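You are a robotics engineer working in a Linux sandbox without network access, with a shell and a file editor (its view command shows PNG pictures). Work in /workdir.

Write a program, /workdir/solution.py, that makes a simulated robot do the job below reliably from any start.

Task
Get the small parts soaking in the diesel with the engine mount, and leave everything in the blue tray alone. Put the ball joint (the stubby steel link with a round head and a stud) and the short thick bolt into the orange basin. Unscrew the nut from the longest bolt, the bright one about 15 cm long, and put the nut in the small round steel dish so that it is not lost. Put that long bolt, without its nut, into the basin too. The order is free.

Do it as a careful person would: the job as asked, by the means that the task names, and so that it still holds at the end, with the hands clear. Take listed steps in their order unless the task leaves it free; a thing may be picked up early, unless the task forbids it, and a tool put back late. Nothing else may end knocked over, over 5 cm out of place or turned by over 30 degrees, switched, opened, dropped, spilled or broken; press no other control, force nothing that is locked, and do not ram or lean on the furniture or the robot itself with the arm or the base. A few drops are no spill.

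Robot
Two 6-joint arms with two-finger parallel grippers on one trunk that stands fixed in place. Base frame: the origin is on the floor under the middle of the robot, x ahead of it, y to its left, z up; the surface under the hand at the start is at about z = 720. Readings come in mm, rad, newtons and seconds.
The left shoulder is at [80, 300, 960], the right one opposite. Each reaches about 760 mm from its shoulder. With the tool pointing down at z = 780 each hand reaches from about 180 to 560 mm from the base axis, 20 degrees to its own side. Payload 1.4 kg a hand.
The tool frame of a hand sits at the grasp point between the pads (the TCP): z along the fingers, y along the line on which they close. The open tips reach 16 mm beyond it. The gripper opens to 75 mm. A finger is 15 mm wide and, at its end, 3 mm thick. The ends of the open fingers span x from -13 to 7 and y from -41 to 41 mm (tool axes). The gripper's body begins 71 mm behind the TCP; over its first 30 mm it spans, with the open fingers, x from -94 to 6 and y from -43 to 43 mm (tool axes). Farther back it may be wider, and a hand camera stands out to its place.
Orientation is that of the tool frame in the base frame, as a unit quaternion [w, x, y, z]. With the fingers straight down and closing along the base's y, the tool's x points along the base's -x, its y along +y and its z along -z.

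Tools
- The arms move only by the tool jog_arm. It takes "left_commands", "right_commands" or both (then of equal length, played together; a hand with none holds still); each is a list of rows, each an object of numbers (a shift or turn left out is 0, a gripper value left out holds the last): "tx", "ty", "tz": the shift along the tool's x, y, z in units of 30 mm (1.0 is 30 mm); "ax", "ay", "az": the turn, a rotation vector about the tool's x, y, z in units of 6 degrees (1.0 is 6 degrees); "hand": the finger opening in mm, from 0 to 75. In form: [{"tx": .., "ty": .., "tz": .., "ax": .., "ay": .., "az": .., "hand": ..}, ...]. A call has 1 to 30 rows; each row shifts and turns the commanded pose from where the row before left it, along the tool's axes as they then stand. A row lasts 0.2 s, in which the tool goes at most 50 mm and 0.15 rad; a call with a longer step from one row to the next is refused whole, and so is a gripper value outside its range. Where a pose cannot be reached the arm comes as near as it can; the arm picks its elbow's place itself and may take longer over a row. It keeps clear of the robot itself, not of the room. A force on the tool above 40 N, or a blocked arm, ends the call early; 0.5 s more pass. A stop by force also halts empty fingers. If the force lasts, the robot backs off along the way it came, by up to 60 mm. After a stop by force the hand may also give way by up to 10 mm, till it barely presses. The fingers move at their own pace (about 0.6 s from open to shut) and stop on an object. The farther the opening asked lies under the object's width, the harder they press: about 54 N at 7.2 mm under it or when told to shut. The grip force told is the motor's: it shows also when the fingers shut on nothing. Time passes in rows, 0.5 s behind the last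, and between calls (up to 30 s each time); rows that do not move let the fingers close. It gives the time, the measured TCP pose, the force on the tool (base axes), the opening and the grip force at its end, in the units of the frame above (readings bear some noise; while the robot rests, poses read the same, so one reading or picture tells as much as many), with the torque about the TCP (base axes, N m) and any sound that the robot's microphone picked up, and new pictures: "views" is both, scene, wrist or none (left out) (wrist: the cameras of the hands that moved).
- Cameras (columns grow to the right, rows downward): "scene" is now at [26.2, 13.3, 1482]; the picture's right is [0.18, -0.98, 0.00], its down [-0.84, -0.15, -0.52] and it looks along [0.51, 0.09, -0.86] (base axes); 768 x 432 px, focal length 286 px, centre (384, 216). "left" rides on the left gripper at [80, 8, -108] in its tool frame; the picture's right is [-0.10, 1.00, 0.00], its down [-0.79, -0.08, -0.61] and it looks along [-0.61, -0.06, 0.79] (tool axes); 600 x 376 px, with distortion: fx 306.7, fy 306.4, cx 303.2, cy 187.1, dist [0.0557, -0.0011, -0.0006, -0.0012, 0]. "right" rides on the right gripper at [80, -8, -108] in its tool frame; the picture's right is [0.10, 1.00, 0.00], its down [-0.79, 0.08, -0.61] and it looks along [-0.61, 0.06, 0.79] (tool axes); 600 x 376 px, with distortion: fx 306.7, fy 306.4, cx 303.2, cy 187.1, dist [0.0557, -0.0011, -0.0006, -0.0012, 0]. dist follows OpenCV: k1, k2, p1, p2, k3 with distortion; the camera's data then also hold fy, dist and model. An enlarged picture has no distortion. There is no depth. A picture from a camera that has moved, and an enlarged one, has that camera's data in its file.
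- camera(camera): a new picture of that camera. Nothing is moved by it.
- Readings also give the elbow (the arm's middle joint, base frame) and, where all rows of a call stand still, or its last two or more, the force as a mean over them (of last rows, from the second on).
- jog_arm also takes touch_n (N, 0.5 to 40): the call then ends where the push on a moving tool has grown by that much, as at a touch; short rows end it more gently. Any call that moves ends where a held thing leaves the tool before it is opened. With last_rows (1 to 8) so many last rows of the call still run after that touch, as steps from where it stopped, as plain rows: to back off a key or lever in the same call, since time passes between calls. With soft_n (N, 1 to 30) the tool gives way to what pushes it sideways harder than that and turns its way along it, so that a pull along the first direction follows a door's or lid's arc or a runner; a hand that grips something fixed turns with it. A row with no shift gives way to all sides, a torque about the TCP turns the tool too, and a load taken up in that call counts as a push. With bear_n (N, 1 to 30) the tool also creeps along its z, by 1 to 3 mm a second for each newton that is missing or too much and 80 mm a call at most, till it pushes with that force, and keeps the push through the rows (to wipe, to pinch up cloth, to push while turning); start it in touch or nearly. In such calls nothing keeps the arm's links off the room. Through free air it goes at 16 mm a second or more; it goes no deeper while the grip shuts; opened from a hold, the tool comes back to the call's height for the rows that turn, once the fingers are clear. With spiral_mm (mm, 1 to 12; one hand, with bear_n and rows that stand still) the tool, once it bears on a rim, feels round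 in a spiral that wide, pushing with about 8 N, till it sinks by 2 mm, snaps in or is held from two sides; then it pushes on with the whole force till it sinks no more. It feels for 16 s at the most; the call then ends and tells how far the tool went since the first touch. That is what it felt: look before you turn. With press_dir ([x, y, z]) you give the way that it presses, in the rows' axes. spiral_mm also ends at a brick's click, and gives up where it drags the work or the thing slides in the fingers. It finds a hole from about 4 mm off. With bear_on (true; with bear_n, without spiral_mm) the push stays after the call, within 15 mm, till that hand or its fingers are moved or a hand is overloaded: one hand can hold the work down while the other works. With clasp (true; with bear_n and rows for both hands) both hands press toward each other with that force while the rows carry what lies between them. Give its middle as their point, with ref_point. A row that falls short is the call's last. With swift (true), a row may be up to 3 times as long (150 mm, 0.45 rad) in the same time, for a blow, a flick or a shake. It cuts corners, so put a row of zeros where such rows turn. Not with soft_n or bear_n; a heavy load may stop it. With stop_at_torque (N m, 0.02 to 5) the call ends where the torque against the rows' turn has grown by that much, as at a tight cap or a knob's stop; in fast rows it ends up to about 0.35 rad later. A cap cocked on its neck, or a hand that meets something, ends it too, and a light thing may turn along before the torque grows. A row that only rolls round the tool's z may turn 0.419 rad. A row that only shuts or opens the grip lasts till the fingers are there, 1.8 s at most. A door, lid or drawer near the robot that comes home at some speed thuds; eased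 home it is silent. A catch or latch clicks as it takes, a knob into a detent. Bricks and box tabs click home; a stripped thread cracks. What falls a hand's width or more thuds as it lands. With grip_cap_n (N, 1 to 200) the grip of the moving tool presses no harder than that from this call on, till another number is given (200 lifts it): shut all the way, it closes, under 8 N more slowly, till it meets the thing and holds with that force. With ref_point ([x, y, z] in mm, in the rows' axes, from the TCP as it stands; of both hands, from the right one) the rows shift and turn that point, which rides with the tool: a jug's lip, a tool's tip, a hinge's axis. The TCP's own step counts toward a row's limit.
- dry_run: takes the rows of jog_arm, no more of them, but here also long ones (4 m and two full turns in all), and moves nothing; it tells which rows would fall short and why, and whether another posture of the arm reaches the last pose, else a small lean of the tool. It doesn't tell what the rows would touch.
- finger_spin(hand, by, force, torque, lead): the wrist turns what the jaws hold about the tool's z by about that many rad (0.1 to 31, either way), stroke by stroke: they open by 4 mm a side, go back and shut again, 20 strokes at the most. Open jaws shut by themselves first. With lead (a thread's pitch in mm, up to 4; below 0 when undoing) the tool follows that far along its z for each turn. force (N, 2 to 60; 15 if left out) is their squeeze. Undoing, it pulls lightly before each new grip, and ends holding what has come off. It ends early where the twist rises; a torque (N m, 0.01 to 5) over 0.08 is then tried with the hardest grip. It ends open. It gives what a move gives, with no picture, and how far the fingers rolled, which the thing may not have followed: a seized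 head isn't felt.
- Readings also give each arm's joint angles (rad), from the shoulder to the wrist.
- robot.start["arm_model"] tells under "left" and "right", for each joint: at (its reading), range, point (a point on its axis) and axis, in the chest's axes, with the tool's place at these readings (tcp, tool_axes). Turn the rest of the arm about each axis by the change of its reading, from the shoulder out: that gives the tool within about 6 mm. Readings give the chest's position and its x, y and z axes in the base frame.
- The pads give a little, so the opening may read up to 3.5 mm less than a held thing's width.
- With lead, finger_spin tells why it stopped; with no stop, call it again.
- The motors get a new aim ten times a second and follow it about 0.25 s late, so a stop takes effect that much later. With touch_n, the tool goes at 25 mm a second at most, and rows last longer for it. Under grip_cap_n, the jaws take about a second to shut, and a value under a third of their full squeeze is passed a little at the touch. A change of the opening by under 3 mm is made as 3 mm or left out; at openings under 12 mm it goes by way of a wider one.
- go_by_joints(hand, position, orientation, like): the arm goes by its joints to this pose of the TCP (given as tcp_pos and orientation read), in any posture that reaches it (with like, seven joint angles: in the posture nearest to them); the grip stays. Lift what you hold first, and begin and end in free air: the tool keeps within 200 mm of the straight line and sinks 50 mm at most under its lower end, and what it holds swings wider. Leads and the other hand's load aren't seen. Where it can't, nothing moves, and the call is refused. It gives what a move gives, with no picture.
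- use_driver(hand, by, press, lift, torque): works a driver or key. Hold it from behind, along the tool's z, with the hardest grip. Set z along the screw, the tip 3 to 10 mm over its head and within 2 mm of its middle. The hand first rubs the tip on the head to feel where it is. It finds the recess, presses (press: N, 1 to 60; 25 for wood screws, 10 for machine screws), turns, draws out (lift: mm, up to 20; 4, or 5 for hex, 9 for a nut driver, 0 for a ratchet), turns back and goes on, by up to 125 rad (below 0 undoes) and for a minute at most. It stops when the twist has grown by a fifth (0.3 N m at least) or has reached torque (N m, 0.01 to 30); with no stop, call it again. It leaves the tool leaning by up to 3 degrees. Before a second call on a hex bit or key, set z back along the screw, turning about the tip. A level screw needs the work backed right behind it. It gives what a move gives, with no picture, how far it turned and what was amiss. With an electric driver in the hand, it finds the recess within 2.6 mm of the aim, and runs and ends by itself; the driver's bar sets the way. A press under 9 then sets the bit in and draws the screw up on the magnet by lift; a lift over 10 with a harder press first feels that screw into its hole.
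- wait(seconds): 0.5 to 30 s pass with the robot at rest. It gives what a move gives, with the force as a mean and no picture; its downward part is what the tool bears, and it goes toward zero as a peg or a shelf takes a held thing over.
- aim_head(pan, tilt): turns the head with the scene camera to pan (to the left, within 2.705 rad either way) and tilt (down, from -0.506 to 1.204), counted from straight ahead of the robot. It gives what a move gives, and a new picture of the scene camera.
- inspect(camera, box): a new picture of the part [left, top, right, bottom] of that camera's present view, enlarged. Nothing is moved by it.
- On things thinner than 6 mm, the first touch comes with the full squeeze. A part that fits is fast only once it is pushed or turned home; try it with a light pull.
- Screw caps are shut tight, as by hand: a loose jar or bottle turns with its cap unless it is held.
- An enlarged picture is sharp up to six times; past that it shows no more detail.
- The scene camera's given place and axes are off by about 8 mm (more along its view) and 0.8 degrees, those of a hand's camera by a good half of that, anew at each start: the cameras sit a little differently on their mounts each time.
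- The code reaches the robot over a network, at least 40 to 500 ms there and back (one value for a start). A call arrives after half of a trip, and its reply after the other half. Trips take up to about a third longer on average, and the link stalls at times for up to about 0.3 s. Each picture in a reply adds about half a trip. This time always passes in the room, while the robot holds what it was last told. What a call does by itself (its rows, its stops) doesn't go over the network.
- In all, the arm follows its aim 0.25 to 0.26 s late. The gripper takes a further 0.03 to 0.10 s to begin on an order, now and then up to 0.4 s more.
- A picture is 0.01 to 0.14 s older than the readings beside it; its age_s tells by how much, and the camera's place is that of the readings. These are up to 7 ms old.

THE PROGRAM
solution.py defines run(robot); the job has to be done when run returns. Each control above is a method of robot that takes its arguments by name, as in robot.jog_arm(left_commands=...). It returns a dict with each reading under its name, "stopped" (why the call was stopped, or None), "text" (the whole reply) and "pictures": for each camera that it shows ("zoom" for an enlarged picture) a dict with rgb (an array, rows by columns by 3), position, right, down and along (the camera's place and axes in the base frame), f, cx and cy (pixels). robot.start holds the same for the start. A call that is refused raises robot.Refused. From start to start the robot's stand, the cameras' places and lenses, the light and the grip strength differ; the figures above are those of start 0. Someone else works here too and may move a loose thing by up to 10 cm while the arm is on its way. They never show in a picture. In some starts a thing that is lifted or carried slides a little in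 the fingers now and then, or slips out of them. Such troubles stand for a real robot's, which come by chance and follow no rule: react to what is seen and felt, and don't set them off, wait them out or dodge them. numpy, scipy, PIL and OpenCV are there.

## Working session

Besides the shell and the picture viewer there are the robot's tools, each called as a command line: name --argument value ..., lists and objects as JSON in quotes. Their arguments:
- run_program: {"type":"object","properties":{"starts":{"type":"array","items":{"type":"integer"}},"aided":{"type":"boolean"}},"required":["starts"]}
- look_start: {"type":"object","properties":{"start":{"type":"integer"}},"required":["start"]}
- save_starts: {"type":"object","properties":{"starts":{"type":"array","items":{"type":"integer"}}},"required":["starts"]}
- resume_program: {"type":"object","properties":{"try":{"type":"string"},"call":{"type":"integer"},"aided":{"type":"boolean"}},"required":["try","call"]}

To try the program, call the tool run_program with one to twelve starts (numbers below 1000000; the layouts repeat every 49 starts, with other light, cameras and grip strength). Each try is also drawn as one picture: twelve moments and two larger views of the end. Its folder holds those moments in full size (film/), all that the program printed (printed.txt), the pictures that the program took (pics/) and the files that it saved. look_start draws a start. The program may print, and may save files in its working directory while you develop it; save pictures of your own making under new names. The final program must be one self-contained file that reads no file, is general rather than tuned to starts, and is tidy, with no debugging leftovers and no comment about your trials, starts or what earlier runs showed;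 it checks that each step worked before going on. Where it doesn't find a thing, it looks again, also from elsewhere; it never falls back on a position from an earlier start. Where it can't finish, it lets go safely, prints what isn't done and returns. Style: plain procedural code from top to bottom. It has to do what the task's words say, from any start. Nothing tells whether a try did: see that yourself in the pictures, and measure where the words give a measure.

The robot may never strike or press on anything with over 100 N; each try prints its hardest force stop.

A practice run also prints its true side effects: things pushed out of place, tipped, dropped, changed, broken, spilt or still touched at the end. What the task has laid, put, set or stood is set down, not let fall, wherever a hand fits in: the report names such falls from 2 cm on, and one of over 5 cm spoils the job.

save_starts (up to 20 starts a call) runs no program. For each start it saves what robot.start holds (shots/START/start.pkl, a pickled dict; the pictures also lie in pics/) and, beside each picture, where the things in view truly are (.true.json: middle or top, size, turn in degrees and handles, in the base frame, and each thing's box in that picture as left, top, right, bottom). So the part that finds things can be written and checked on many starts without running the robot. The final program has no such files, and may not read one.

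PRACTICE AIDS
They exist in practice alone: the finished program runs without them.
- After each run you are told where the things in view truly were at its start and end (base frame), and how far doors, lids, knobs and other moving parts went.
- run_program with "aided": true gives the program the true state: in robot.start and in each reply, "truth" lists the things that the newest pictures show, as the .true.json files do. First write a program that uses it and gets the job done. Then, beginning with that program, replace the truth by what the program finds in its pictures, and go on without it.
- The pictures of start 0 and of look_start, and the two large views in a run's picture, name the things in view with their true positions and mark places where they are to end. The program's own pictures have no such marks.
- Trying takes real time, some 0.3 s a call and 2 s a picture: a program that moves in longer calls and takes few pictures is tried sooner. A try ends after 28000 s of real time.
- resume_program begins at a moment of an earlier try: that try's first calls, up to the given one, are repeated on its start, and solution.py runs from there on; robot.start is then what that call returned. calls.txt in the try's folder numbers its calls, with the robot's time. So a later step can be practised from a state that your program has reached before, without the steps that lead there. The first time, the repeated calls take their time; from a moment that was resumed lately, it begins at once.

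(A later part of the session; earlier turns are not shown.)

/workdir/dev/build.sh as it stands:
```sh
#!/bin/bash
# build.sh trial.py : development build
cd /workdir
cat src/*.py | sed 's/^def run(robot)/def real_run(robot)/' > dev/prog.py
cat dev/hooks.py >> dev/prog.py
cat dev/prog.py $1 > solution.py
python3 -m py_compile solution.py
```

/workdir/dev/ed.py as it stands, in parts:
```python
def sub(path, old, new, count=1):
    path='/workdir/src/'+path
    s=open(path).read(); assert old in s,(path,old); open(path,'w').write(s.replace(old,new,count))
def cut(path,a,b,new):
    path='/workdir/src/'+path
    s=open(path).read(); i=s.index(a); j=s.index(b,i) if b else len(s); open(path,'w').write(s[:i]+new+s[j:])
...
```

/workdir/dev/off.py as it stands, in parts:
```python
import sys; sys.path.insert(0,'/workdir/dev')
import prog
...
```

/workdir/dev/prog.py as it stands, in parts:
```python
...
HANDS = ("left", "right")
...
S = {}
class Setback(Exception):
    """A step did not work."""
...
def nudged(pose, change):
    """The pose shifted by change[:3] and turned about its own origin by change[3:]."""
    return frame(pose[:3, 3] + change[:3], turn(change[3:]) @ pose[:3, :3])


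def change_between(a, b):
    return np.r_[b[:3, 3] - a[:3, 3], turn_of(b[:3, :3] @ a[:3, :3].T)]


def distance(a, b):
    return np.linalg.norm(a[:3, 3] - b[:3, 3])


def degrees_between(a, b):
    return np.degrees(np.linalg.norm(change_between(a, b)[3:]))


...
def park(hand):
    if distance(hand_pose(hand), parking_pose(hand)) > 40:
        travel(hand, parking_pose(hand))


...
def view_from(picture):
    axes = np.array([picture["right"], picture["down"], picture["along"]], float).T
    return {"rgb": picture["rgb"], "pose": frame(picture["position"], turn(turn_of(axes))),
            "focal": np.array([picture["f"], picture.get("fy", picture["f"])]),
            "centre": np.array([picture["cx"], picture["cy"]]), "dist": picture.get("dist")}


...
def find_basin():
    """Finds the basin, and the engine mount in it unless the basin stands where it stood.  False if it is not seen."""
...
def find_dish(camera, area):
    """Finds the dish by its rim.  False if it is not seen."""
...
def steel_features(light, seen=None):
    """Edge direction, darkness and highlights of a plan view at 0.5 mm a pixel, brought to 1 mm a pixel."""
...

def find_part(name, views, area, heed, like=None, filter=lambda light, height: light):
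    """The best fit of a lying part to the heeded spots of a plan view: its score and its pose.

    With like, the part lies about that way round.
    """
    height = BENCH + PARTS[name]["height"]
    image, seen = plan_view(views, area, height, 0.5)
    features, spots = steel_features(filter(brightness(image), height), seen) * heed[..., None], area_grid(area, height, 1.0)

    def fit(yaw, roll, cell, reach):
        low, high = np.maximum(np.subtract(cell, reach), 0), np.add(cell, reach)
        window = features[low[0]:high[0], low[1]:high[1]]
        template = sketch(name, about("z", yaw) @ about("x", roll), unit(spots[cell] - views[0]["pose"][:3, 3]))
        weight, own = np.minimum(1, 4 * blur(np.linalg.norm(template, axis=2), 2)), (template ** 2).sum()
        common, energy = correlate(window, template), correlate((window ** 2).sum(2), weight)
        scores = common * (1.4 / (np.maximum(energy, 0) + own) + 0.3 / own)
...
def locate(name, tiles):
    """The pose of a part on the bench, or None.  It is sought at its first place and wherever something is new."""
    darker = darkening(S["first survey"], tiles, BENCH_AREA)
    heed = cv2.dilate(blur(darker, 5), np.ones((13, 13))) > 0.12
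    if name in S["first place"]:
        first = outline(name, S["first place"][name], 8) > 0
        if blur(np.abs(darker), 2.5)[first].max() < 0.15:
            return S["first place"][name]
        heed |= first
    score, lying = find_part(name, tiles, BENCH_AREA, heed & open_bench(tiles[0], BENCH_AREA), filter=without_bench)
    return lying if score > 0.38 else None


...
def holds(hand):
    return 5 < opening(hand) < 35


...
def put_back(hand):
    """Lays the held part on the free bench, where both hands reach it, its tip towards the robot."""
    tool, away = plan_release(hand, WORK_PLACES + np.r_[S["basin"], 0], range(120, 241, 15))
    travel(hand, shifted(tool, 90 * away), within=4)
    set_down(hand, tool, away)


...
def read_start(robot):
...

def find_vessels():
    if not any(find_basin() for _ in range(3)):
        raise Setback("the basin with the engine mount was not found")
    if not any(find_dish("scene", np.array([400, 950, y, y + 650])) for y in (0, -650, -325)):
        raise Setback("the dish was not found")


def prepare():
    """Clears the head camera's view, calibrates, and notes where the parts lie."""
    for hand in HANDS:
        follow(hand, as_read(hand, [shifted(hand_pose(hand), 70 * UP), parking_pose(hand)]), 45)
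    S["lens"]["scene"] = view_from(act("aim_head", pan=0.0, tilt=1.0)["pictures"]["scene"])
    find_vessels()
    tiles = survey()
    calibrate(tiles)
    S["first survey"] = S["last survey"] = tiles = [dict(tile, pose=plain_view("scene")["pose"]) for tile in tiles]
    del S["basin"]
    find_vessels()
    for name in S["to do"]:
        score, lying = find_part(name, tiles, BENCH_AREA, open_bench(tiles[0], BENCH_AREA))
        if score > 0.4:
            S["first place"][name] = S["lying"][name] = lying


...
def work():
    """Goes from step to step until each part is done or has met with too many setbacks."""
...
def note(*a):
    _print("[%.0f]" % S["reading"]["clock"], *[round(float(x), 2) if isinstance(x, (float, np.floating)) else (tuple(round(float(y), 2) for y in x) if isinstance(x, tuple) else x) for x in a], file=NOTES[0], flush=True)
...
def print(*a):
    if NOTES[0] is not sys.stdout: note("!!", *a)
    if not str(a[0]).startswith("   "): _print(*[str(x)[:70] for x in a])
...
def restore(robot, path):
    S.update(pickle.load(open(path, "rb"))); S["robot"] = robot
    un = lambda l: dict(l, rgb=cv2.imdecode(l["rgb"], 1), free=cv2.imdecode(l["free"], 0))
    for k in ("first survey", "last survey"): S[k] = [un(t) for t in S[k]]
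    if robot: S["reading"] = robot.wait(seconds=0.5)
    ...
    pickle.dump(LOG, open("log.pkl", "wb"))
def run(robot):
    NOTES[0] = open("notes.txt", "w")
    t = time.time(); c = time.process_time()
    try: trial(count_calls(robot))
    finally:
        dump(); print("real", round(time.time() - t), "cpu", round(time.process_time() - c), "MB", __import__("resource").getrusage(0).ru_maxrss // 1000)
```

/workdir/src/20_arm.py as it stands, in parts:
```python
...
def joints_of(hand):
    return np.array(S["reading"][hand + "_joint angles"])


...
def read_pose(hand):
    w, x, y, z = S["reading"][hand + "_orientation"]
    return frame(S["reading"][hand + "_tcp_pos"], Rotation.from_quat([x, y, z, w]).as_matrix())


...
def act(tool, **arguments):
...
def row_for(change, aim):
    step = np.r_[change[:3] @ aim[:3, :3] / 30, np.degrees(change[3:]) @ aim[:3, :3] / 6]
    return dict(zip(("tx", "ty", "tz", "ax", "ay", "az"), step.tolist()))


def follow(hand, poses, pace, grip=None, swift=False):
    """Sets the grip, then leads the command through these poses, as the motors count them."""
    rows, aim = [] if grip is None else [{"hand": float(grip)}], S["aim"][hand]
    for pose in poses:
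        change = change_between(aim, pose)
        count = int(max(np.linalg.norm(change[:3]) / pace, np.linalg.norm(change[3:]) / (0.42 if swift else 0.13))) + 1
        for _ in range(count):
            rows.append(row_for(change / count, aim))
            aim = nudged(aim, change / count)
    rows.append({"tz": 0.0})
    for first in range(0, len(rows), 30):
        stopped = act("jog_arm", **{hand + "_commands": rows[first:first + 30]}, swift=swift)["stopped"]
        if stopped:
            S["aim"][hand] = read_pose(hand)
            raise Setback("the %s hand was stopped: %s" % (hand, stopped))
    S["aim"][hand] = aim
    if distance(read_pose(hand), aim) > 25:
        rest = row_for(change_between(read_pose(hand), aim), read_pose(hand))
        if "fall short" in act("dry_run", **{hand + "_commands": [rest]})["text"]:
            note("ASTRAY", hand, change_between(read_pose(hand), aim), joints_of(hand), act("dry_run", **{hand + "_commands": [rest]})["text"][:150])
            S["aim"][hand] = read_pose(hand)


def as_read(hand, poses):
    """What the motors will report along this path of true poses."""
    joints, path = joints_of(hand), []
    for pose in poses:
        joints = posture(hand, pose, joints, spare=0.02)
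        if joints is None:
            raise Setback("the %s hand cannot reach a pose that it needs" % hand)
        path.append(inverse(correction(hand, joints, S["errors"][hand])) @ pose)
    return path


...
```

```bash
cd /workdir; cat runs/027_start14/notes.txt | cut -c1-420
```

```text
[225]    truth ball joint [406.0, -303.0, 730.0] -90.0
[225]    truth wash basin [590.0, -50.0, 789.0] -90.0
[225]    truth thick short bolt [339.0, -220.0, 727.0] -90.0
[225]    truth longest bolt [391.0, 242.0, 897.0] -135.0
[225]    truth steel parts dish [620.0, 270.0, 741.0] -90.0
[225]    truth engine mount [637.0, -47.0, 793.0] 120.0
[227] errors [-0.   -0.    0.    0.01  0.17 -0.03 -0.03 41.37 -3.54 -6.93  0.   -0.   -0.    0.02]
[227] start None 
   j [1.257, 0.981, 0.0, 1.71, -1.311, 2.079, -1.557] tcp [357.0, 228.4, 949.4] F [-0.6, -3.5, 2.8] T [0.01, -0.08, 0.04] elbow [133.7, -72.0, 1107.0] aim miss [ 0.21 -1.02 -0.45  0.01  0.01  0.01]
[227] unscrew at 32 [393. 240. 865.] [-0.12  0.12  0.98] 60
[234] parked None 
   j [1.257, 0.981, 0.0, 1.71, -1.309, 2.08, -1.555] tcp [356.9, 228.6, 948.5] F [-0.2, -2.9, 2.1] T [0.02, -0.1, 0.01] elbow [133.7, -72.0, 1107.0] aim miss [ 0.31 -1.22  0.45  0.01  0.01  0.01]
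[234] end [1.2, 0.967, 0.0, 1.783, -1.367, 2.018, -0.145] [[-2.58, 3.02], [-1.54, 2.06], [0.0, 0.0], [0.03, 3.05], [-1.54, 1.54], [0.03, 3.11], [-2.06, 2.06]]
[234] way 31
[234]    truth longest bolt [398.0, 265.0, 908.0] -135.0
[238] [1.26, 0.98, 0.0, 1.58, -1.18, 2.08, -1.56] None 
   j [1.258, 0.997, 0.0, 1.58, -1.173, 2.084, -1.559] tcp [364.4, 251.2, 961.4] F [-2.4, -6.8, 1.8] T [0.02, -0.06, 0.05] elbow [133.9, -70.0, 1104.0] aim miss [-0.16 -0.65  8.96  0.02 -0.    0.  ]
[238]    truth longest bolt [403.0, 285.0, 933.0] -135.0
[239] [1.26, 0.98, 0.0, 1.46, -1.06, 2.08, -1.56] None 
   j [1.258, 0.993, 0.0, 1.457, -1.052, 2.084, -1.559] tcp [370.5, 270.3, 986.9] F [-1.3, -5.1, 0.5] T [0.03, -0.07, 0.02] elbow [133.9, -70.0, 1104.0] aim miss [-0.06 -0.62  7.72  0.02 -0.    0.  ]
[239]    truth longest bolt [403.0, 284.0, 923.0] -135.0
[239] !!    STOPPED jog_arm stopped in row 3 (right hand): the arm was blocked; the commanded pose is now the measured one
[241] the right hand was stopped: stopped in row 3 (right hand): the arm was blocked; the commanded pose is now the measured one
[241] clock: 241.4
left_tcp_pos: [295.9, 528.6, 963.1]
left_orientation: [0.01, -0.402, 0.916, 0.005]
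left_wrist_force: [-0.3, 0.2, 0.0]
left_wrist_torque: [-0.02, -0.01, 0.0]
left_gripper_width: 36.4
left_gripper_force: 0.0
left_joint angles: [-0.775, 0.367, 0.0, 1.454, 1.299, 1.574, 0.052]
left_elbow: [142.1, 380.0, 1206.1]
right_tcp_pos: [371.8, 271.3, 975.5]
right_orientation: [0.715, -0.573, 0.33, -0.228]
right_wrist_force: [-0.1, -0.6, -0.6]
right_wrist_torque: [0.01, 0.0, 0.03]
right_gripper_width: 8.4
right_gripper_force: 50.8
right_joint angles: [1.257, 0.993, 0.0, 1.459, -1.026, 2.082, -1.428]
right_elbow: [135.1, -70.9, 1104.0]
right joints allow a turn about the tool's z of: [3.316, -0.524]
chest position: [-0.0, -0.0, 960.0]
chest axes: [[1.0, 0.0, 0.0], [0.0, 1.0, 0.0], [0.0, 0.0, 1.0]]
head pan, tilt: [0.002, 0.998]
stops so far: 1
stopped in row 3 (right hand): the arm was blocked; the commanded pose is now the measured one
[244] w None 
   j [1.257, 0.993, 0.0, 1.459, -1.026, 2.082, -1.428] tcp [371.8, 271.3, 975.3] F [0.0, -0.7, 0.6] T [0.0, -0.06, 0.01] elbow [135.1, -70.9, 1104.0] aim miss [0.  0.  0.2 0.  0.  0. ]
[244]    truth bolt nut [369.0, 318.0, 927.0] -135.0
[244]    truth longest bolt [403.0, 284.0, 919.0] -135.0
[244]    truth bolt nut [369.0, 318.0, 923.0] -135.0
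[244] !!    STOPPED jog_arm stopped in row 2 (right hand): the arm was blocked; the commanded pose is now the measured one
[247] the right hand was stopped: stopped in row 2 (right hand): the arm was blocked; the commanded pose is now the measured one
[247] still stopped in row 2 (right hand): the arm was blocked; the commanded pose is now the measured one 
   j [1.257, 0.993, 0.0, 1.461, -1.009, 2.084, -1.426] tcp [371.6, 271.5, 971.8] F [-0.1, 0.2, 0.3] T [0.01, 0.0, 0.01] elbow [135.1, -70.9, 1104.0] aim miss [0. 0. 0. 0. 0. 0.]
[247]    truth longest bolt [403.0, 283.0, 916.0] -135.0
[247]    truth bolt nut [369.0, 318.0, 919.0] -135.0
[247] !!    STOPPED jog_arm stopped in row 2 (right hand): the arm was blocked; the commanded pose is now the measured one
[249] the right hand was stopped: stopped in row 2 (right hand): the arm was blocked; the commanded pose is now the measured one
[249] still stopped in row 2 (right hand): the arm was blocked; the commanded pose is now the measured one 
   j [1.257, 0.993, 0.0, 1.461, -0.991, 2.084, -1.424] tcp [372.0, 271.6, 968.2] F [0.3, 0.9, -0.4] T [0.04, -0.02, 0.0] elbow [135.1, -70.9, 1104.0] aim miss [0. 0. 0. 0. 0. 0.]
[249]    truth longest bolt [402.0, 282.0, 909.0] -135.0
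[249]    truth bolt nut [368.0, 316.0, 912.0] -135.0
[249] !!    STOPPED jog_arm stopped in row 4 (right hand): the arm was blocked; the commanded pose is now the measured one
[251] the right hand was stopped: stopped in row 4 (right hand): the arm was blocked; the commanded pose is now the measured one
[251] up stopped in row 4 (right hand): the arm was blocked; the commanded pose is now the measured one 
   j [1.258, 0.979, 0.0, 1.463, -0.925, 2.084, -1.419] tcp [370.8, 272.6, 963.3] F [2.0, 3.2, -3.2] T [-0.01, 0.01, 0.04] elbow [133.9, -73.0, 1107.0] aim miss [0. 0. 0. 0. 0. 0.]
[251]    truth longest bolt [402.0, 281.0, 913.0] -135.0
[251]    truth bolt nut [368.0, 316.0, 915.0] -135.0
[252] up None 
   j [1.255, 0.956, 0.0, 1.461, -0.88, 2.082, -1.419] tcp [372.8, 271.8, 968.3] F [2.7, 6.3, -5.7] T [0.08, -0.05, -0.03] elbow [132.9, -76.0, 1111.9] aim miss [-2.    0.8  15.    0.02 -0.01  0.  ]
[252]    truth longest bolt [401.0, 280.0, 925.0] -135.0
[252]    truth bolt nut [367.0, 314.0, 927.0] -135.0
[252] !!    STOPPED jog_arm stopped in row 4 (right hand): the arm was blocked; the commanded pose is now the measured one
[254] the right hand was stopped: stopped in row 4 (right hand): the arm was blocked; the commanded pose is now the measured one
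[254] up stopped in row 4 (right hand): the arm was blocked; the commanded pose is now the measured one 
   j [1.257, 0.916, 0.0, 1.463, -0.813, 2.082, -1.415] tcp [371.7, 271.5, 979.4] F [-0.4, -1.3, -0.1] T [0.0, 0.02, -0.02] elbow [131.1, -82.0, 1121.0] aim miss [0. 0. 0. 0. 0. 0.]
[254] !! real 59 cpu 6 MB 119
```

```bash
cd /workdir; cat dev/ed.py; cat > /tmp/e1.py <<'EOF'
import sys; sys.path.insert(0, "/workdir/dev")
from ed import *
s = open("/workdir/src/20_arm.py").read()
a = s.index("def follow(hand"); b = s.index("def as_read(hand")
new = '''def follow(hand, poses, pace, grip=None, swift=False):
    """Sets the grip, then leads the command through these poses, as the motors count them."""
    rows, poses = [] if grip is None else [{"hand": float(grip)}], list(poses)
    while rows or poses:
        aim = S["aim"][hand]
        while poses and len(rows) < 29:
            change = change_between(aim, poses[0])
            count = int(max(np.linalg.norm(change[:3]) / pace, np.linalg.norm(change[3:]) / (0.42 if swift else 0.13))) + 1
            rows.append(row_for(change / count, aim))
            aim, poses = nudged(aim, change / count), poses[count == 1:]
        stopped = act("jog_arm", **{hand + "_commands": rows + [{"tz": 0.0}]}, swift=swift)["stopped"]
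        S["aim"][hand], rows = read_pose(hand) if stopped else aim, []
        arrived = distance(read_pose(hand), aim) < 45 and degrees_between(read_pose(hand), aim) < 6
        if stopped and not (arrived and "blocked" in stopped):
            raise Setback("the %s hand was stopped: %s" % (hand, stopped))
    if distance(read_pose(hand), S["aim"][hand]) > 25:
        rest = row_for(change_between(read_pose(hand), S["aim"][hand]), read_pose(hand))
        if "fall short" in act("dry_run", **{hand + "_commands": [rest]})["text"]:
            note("ASTRAY", hand, change_between(read_pose(hand), S["aim"][hand]), joints_of(hand))
            S["aim"][hand] = read_pose(hand)


'''
open("/workdir/src/20_arm.py", "w").write(s[:a] + new + s[b:])
EOF
python3 /tmp/e1.py
cat > dev/t28.py <<'EOF'
def trial(robot):
    restore(robot, "/workdir/runs/026_start14/S_s90.pkl")
    work()
    print(S["to do"])
EOF
dev/build.sh dev/t28.py
```

```text
def sub(path, old, new, count=1):
    path='/workdir/src/'+path
    s=open(path).read(); assert old in s,(path,old); open(path,'w').write(s.replace(old,new,count))
def cut(path,a,b,new):
    path='/workdir/src/'+path
    s=open(path).read(); i=s.index(a); j=s.index(b,i) if b else len(s); open(path,'w').write(s[:i]+new+s[j:])
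H,A,C,F,T,N,J='10_head.py','20_arm.py','30_cam.py','40_find.py','50_handle.py','60_nut.py','80_begin.py'
```

resume_program --try "026_start14" --call 90 --aided true

```text
start 14: the program ran to its end; ended at 867 s after 347 calls; force stops 0; side effects: none; picture: runs/028_start14/film.png
truly, at the start (base frame, mm): ball joint middle [406.0, -303.0, 730.0], turned -90.0 degrees; wash basin middle [590.0, -50.0, 789.0], turned -90.0 degrees; thick short bolt middle [339.0, -220.0, 727.0], turned -90.0 degrees; longest bolt middle [377.0, 220.0, 728.0], turned -90.0 degrees; ball stud middle [429.0, -334.0, 732.0], turned to -0.0 degrees (shut 0.0, open 22.0); steel parts dish middle [620.0, 270.0, 741.0], turned -90.0 degrees; wash rag middle [549.0, -141.0, 733.0], its own corners [[520.0, -169.0, 750.0], [582.0, -170.0, 740.0], [579.0, -111.0, 724.0], [518.0, -110.0, 729.0]], 96% lying open; emery paper middle [528.0, -23.0, 734.0], its own corners [[520.0, -52.0, 724.0], [559.0, -20.0, 724.0], [533.0, 7.0, 724.0], [495.0, -26.0, 730.0]], 83% lying open; engine mount middle [637.0, -47.0, 793.0], turned 120.0 degrees; stud nut middle [630.0, -10.0, 832.0], turned 120.0 degrees; mount bracket middle [600.0, 646.0, 745.0], turned -90.0 degrees
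truly, at the end (base frame, mm): ball joint middle [550.0, -125.0, 738.0], turned 34.0 degrees; wash basin middle [590.0, -50.0, 789.0], turned -90.0 degrees; longest bolt middle [575.0, -70.0, 731.0], turned 39.0 degrees; mount bracket middle [600.0, 646.0, 745.0], turned -90.0 degrees
truly, parts that move: ball stud turns from 0 (shut) to 22 (open) degrees: -0 at the start, -0 to -0 on the way, -0 at the end
the right hand was stopped: stopped in row 5 (right hand): the held th
the short bolt has slipped from the right hand
[]
real 1756 cpu 49 MB 280
```

```bash
cd /workdir; grep -v "truth" runs/028_start14/notes.txt | cut -c1-200 | awk '/STOPPED/{n++; if (n>6 && /blocked/) next} {print}' | head -90; grep -c STOPPED runs/028_start14/notes.txt; grep "truth" runs/028_start14/notes.txt | grep -E "short|nut" | tail -22
```

```text
[227] unscrew at 32 [393. 240. 865.] [-0.12  0.12  0.98] 60
[234] !!    STOPPED jog_arm stopped in row 30 (right hand): the arm was blocked; the commanded pose is now the measured one
[244] !!    STOPPED jog_arm stopped in row 3 (right hand): the arm was blocked; the commanded pose is now the measured one
[245] !!    STOPPED jog_arm stopped in row 2 (right hand): the arm was blocked; the commanded pose is now the measured one
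[247] !!    STOPPED jog_arm stopped in row 2 (right hand): the arm was blocked; the commanded pose is now the measured one
[249] !!    STOPPED jog_arm stopped in row 2 (right hand): the arm was blocked; the commanded pose is now the measured one
[250] !!    STOPPED jog_arm stopped in row 2 (right hand): the arm was blocked; the commanded pose is now the measured one
[266] feel 84 8.7 [84.3   0.02  2.14]
[272] feel 79 8.3 [79.6   0.44  1.59]
[279] feel 74 9.0 [74.02 -0.68  0.44]
[285] feel 69 8.5 [69.99  1.34 -0.05]
[292] feel 64 17.9 [63.81  0.5   0.59]
[298] 0 [-0.47  0.4   0.41] [ 2.28  1.33 -0.17] 16.7 8.4 [-10.    -2.52   3.59]
[347] 6 [-1.93 -0.13 -0.21] [2.31 1.33 1.05] 16.7 8.4 [-10.    -1.08   1.07]
[402] 12 [-1.43  0.12 -0.46] [3.03 0.47 0.14] 16.7 8.4 [-10.    -1.67   0.09]
[453] 18 [ 1.51  0.02 -0.2 ] [2.96 0.85 0.26] 16.7 8.4 [-10.    -1.83  -0.59]
[504] 24 [ 0.18  0.21 -0.73] [ 2.14 -0.07 -0.03] 16.7 8.4 [-10.    -1.86  -0.44]
[556] 30 [ 1.08  1.01 -0.23] [2.5  0.15 0.07] 16.7 8.4 [-10.    -1.88  -0.9 ]
[607] 36 [-2.32 -0.71 -0.94] [2.3  0.38 0.41] 16.7 8.4 [-10.    -2.13  -1.58]
[624] 38 [ 1.73 -0.02 -0.28] [10.55  2.41 -2.74] 16.7 8.4 [-10.    -2.06  -1.12]
[626] off after 39
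[627] checkpoint s182 calls 182
[627] release left nut gap 15 middle [619.  270.  745.6] top 747.83 axis [-0.94  0.05 -0.34] z [ 0.34 -0.02 -0.94] away [-0.34  0.02  0.94]
[638] dish left [620 269] 0.42
[643] at release [-0.77 -0.14 -2.79]
[647] checkpoint s190 calls 190
[651] basin [591 -50] 0.75 0.51
[651] release right bare bolt gap 14.55 middle [569.92 -80.17 746.55] top 746.55 axis [-0.5   0.87  0.  ] z [ 0.3   0.17 -0.94] away [-0.3  -0.17  0.94]
[665] basin [591 -50] 0.52 0.51
[670] at release [-1.48 -0.12 -2.45]
[674] checkpoint s203 calls 203
[684] basin [591 -50] 0.77 0.58
[684] dish scene [619 270] 0.69
[684] dark in dish 0.86
[684] checkpoint s215 calls 215
[684] basin [591 -50] 0.77 0.58
[684] dish scene [619 270] 0.69
[684] new in basin 6011
[684] checkpoint s224 calls 224
[684] basin [591 -50] 0.77 0.58
[684] dish scene [619 270] 0.69
[684] grasp right short bolt merit 13.4 gap 20 z [ 0.39 -0.13 -0.91] y [0.31 0.95 0.  ] grip [ 7.92  0.   11.06]
[707] short bolt score 0.76 at [ 343. -219.  727.] yaw 176.67 roll 0 next 0
[717] above grasp [0.31 0.23 0.09] [-1.7, -0.1, 2.2]
[718] at grasp [ 0.44  0.25 -0.29] [-2.4, 1.5, 0.8]
[720] gripped short bolt 7.8 [ 0.46  0.13 -0.36] [-1.2, -0.3, 1.9]
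[720] !!    STOPPED jog_arm stopped in row 5 (right hand): the held thing left the tool; the commanded pose is now the measured one
[722] !! the right hand was stopped: stopped in row 5 (right hand): the held thing left the tool; the commanded pose is now the measured one
[724] !! the short bolt has slipped from the right hand
[727] checkpoint s257 calls 257
[732] basin [591 -50] 0.77 0.58
[732] dish scene [619 270] 0.69
[732] short bolt score 0.84 at [ 333. -220.  727.] yaw 180.0 roll 0 next 0.46
[732] grasp right short bolt merit 15.2 gap 20 z [ 0.2  -0.05 -0.98] y [0.26 0.97 0.  ] grip [ 5.32  0.   10.9 ]
[746] short bolt score 0.83 at [ 334. -217.  727.] yaw 180.0 roll 0 next 0
[753] above grasp [-0.43  0.3   0.36] [-1.4, -0.4, 1.3]
[754] at grasp [ 0.09  0.73 -0.1 ] [-2.5, -0.5, 1.4]
[756] gripped short bolt 8.0 [-0.12  0.72 -0.17] [-1.5, -0.4, 1.1]
[757] checkpoint s278 calls 278
[757] basin [591 -50] 0.76 0.52
[757] release right short bolt gap 15 middle [ 590.36 -129.57  736.91] top 740.55 axis [-0.25  0.95 -0.17] z [ 0.42 -0.27 -0.87] away [-0.42  0.27  0.87]
[773] basin [591 -51] 0.51 0.44
[779] at release [ 1.41  0.33 -0.65]
[783] checkpoint s289 calls 289
[794] basin [591 -50] 0.77 0.58
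[794] dish scene [619 270] 0.69
[794] new in basin 5639
[794] checkpoint s300 calls 300
[794] basin [591 -50] 0.77 0.58
[794] dish scene [619 270] 0.69
[794] grasp right ball joint merit 18.2 gap 20 z [ 0.21  0.01 -0.98] y [-0.06  1.    0.  ] grip [41.47 -0.    6.9 ]
[808] ball joint score 0.57 at [ 425. -299.  731.] yaw 190.0 roll 0 next 0
[817] above grasp [-3.04 -0.3  -0.26] [-0.3, -0.2, 1.5]
[818] at grasp [-3.44 -0.4  -1.3 ] [0.0, 0.4, 1.8]
[819] gripped ball joint 17.5 [-2.78 -0.48 -1.04] [0.0, -1.2, 1.2]
[821] checkpoint s321 calls 321
[821] basin [591 -50] 0.77 0.58
[821] release right ball joint gap 15 middle [ 556.77 -107.39  742.13] top 749.07 axis [ 0.7  -0.7   0.17] z [-0.02  0.02 -1.  ] away [ 0.02 -0.02  1.  ]
[821] travel right 45 41 top 953.8
[837] basin [591 -51] 0.63 0.46
[848] at release [-3.19 -1.94 -1.88]
[852] checkpoint s336 calls 336
[863] basin [591 -50] 0.77 0.58
[863] dish scene [619 270] 0.69
[863] new in basin 5864
[863] checkpoint s347 calls 347
[863] !! []
[863] !! real 1756 cpu 49 MB 280
7
[612]    truth bolt nut [377.0, 247.0, 934.0] -105.0
[617]    truth bolt nut [377.0, 248.0, 931.0] -105.0
[621]    truth bolt nut [373.0, 249.0, 936.0] 74.0
[624]    truth bolt nut [372.0, 252.0, 947.0] 75.0
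[626]    truth bolt nut [370.0, 256.0, 974.0] 74.0
[627]    truth bolt nut [594.0, 272.0, 834.0] -3.0
[637]    truth bolt nut [591.0, 273.0, 825.0] -3.0
[638]    truth bolt nut [614.0, 271.0, 749.0] -3.0
[641]    truth bolt nut [618.0, 272.0, 750.0] -3.0
[642]    truth bolt nut [622.0, 271.0, 742.0] -3.0
[643]    truth bolt nut [622.0, 271.0, 738.0] -3.0
[718]    truth thick short bolt [339.0, -222.0, 727.0] -107.0
[720]    truth thick short bolt [332.0, -220.0, 727.0] -98.0
[754]    truth thick short bolt [333.0, -223.0, 727.0] -115.0
[756]    truth thick short bolt [326.0, -225.0, 747.0] -114.0
[757]    truth thick short bolt [517.0, -145.0, 897.0] -173.0
[771]    truth thick short bolt [552.0, -108.0, 817.0] -179.0
[773]    truth thick short bolt [582.0, -126.0, 746.0] -179.0
[777]    truth thick short bolt [586.0, -131.0, 736.0] -179.0
[779]    truth thick short bolt [589.0, -122.0, 733.0] 178.0
[780]    truth thick short bolt [585.0, -122.0, 733.0] 169.0
[848]    truth thick short bolt [584.0, -117.0, 731.0] -175.0
```

View /workdir/runs/028_start14/film.png

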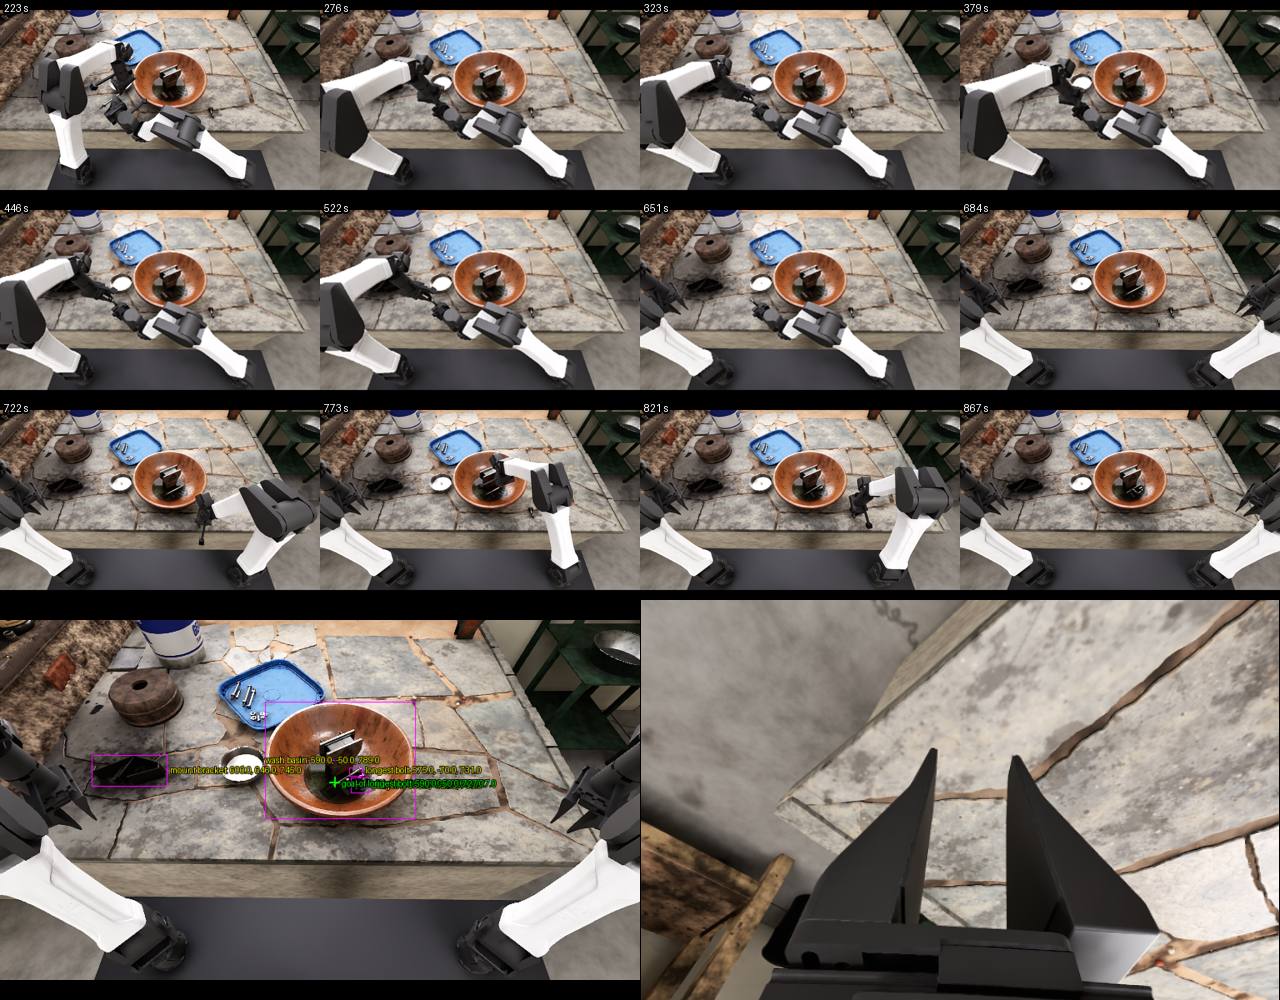

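```bash
cd /workdir; cat > /tmp/e2.py <<'EOF'
import sys; sys.path.insert(0, "/workdir/dev")
from ed import *
cut(J, "def find_vessels():", "def prepare():", '''def vessels_seen():
    return any(find_basin() for _ in range(3)) and any(find_dish("scene", np.array([400, 950, y, y + 650])) for y in (0, -650, -325))


def find_vessels():
    if not vessels_seen():
        raise Setback("the basin with the engine mount, or the dish, is not to be seen")


''')
sub(J, '''    S["lens"]["scene"] = view_from(act("aim_head", pan=0.0, tilt=1.0)["pictures"]["scene"])
    find_vessels()
''', '''    for pan, tilt in (0.0, 1.0), (0.25, 0.85), (-0.25, 0.85), (0.0, 1.15):
        S["lens"]["scene"] = view_from(act("aim_head", pan=pan, tilt=tilt)["pictures"]["scene"])
        if vessels_seen():
            break
    else:
        raise Setback("the basin with the engine mount, or the dish, was not found")
''')
cut(J, "def run(robot):", None, '''def finish():
    """Lays down whatever is still held and parks the hands."""
    for hand in HANDS * 3:
        try:
            if S["held"][hand] and holds(hand):
                put_back(hand)
            park(hand)
        except Setback as setback:
            print(setback)


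def run(robot):
    read_start(robot)
    try:
        prepare()
    except Setback as setback:
        print(setback)
    else:
        work()
        finish()
    print("Not done: " + ", ".join(S["to do"]) if S["to do"] else "All done.")
''')
sub(F, "filter=lambda light, height: light", "clean=lambda light, height: light")
sub(F, "steel_features(filter(", "steel_features(clean(")
sub(F, "filter=without_bench", "clean=without_bench")
EOF
python3 /tmp/e2.py; grep -rn "filter=" dev/*.py | grep -v prog.py | head
cat > dev/final.py <<'EOF'
"""Builds the final program: src/*.py without the development lines."""
import ast, glob, re, sys
text = "".join(open(p).read() for p in sorted(glob.glob("/workdir/src/*.py")))
tree = ast.parse(text)
lines = text.split("\n")
drop = set()
def is_dev(node):
    if isinstance(node, ast.Expr) and isinstance(node.value, ast.Call) and isinstance(node.value.func, ast.Name):
        return node.value.func.id in ("note", "checkpoint", "look")
    if isinstance(node, ast.If) and not node.orelse and all(is_dev(n) for n in node.body):
        return True
    if isinstance(node, ast.Assign) and ast.unparse(node.targets[0]) == "S['gap']":
        return True
    return False
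for node in ast.walk(tree):
    if isinstance(node, ast.stmt) and is_dev(node):
        drop |= set(range(node.lineno - 1, node.end_lineno))
out = "\n".join(l for i, l in enumerate(lines) if i not in drop)
out = re.sub(r"\n{4,}", "\n\n\n", out).rstrip() + "\n"
compile(out, "solution.py", "exec")
for word in ("note(", "checkpoint", "CALLS", '"gap"', "truth"):
    assert word not in out, word
open(sys.argv[1] if len(sys.argv) > 1 else "/workdir/solution.py", "w").write(out)
print(len(out.split("\n")), "lines; dropped", len(drop))
if len(sys.argv) > 2:
    for i in sorted(drop): print(i, lines[i][:150])
EOF
python3 dev/final.py /tmp/final.py v; python3 -m pyflakes /tmp/final.py 2>&1 | head
```

```text
1354 lines; dropped 29
337             note("ASTRAY", hand, change_between(read_pose(hand), S["aim"][hand]), joints_of(hand))
446     if margin < 45 or len(way) > 40: note("travel", hand, margin, len(way), "top", max(chain(hand, joints)[0][2, 3] for joints in way))
730     note("basin", basin, colour.max(), rim.max())
735         note("mount", score, mount[:2, 3] - basin, heading(mount[:, 0]))
765     note("dish", camera, area[::2] + peak(scores), scores.max())
836     note(name, "score", score, "at", spots[cell], "yaw", yaw % 360, "roll", roll,
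837          "next", max([0] + [f[0] for f in fits if abs(f[1] - yaw) > 90 or f[2] != roll]))
916     note("new in basin", count)
928     note("dark in dish", dark)
963                 S["gap"] = gap
964     if best[1]: note("grasp", hand, name, "merit", best[0], "gap", S["gap"], "z", best[1][0][:3, 2], "y", best[1][0][:3, 1], "grip", inverse(best[1][1
988     note("above grasp", change_between(hand_pose(hand), above)[:3], S["reading"][hand + "_wrist_force"])
990     note("at grasp", change_between(hand_pose(hand), grasp)[:3], S["reading"][hand + "_wrist_force"])
992     note("gripped", name, opening(hand), change_between(hand_pose(hand), grasp)[:3], S["reading"][hand + "_wrist_force"])
1026                     S["gap"] = gap
1030     tool, away = best[1]; note("release", hand, name, "gap", S["gap"], "middle", carry(tool @ inverse(from_middle), (0, 0, 0)), "top", placed(tool, lo
1043     note("at release", change_between(hand_pose(hand), tool)[:3])
1109     note("handover", gap, right[:3, 3], right[:3, 2], left[:3, 2])
1116     look("right"); look("scene", corners_of(area_around(right[:2, 3], 130), right[2, 3]))
1118     note("passed", opening("right"), change_between(hand_pose("right"), right)[:3])
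1146                 note("unscrew at", gap, bolt[:3, 3], bolt[:3, 0], first)
1171         note("feel", along, width, left_on_bolt())
1195     look("left"); look("scene", corners_of(area_around(bolt[:2, 3], 130), bolt[2, 3]))
1197     look("left")
1203         if stroke % 6 == 0 or left_on_bolt()[0] - before[0] > 3.5: note(stroke, before - [along, 0, 0], left_on_bolt() - [before[0], 0, 0], opening("l
1220     note("off after", stroke + 1)
1225     look("left")
1353             checkpoint("s%d" % CALLS[0])
1356             look("scene"); look("left"); look("right")
python3.13: No module named pyflakes
```

```bash
cd /workdir; python3 dev/final.py; cp solution.py dev/final_v1.py; tail -2 runs/028_start14/calls.txt; head -2 runs/028_start14/calls.txt; grep -n "626\.\|627\." runs/028_start14/calls.txt
```

```text
1354 lines; dropped 29
436 866.0 s inspect
437 866.5 s inspect
1 2.7 s jog_arm
2 5.5 s jog_arm
271:271 627.4 s jog_arm
272:272 627.6 s camera
```

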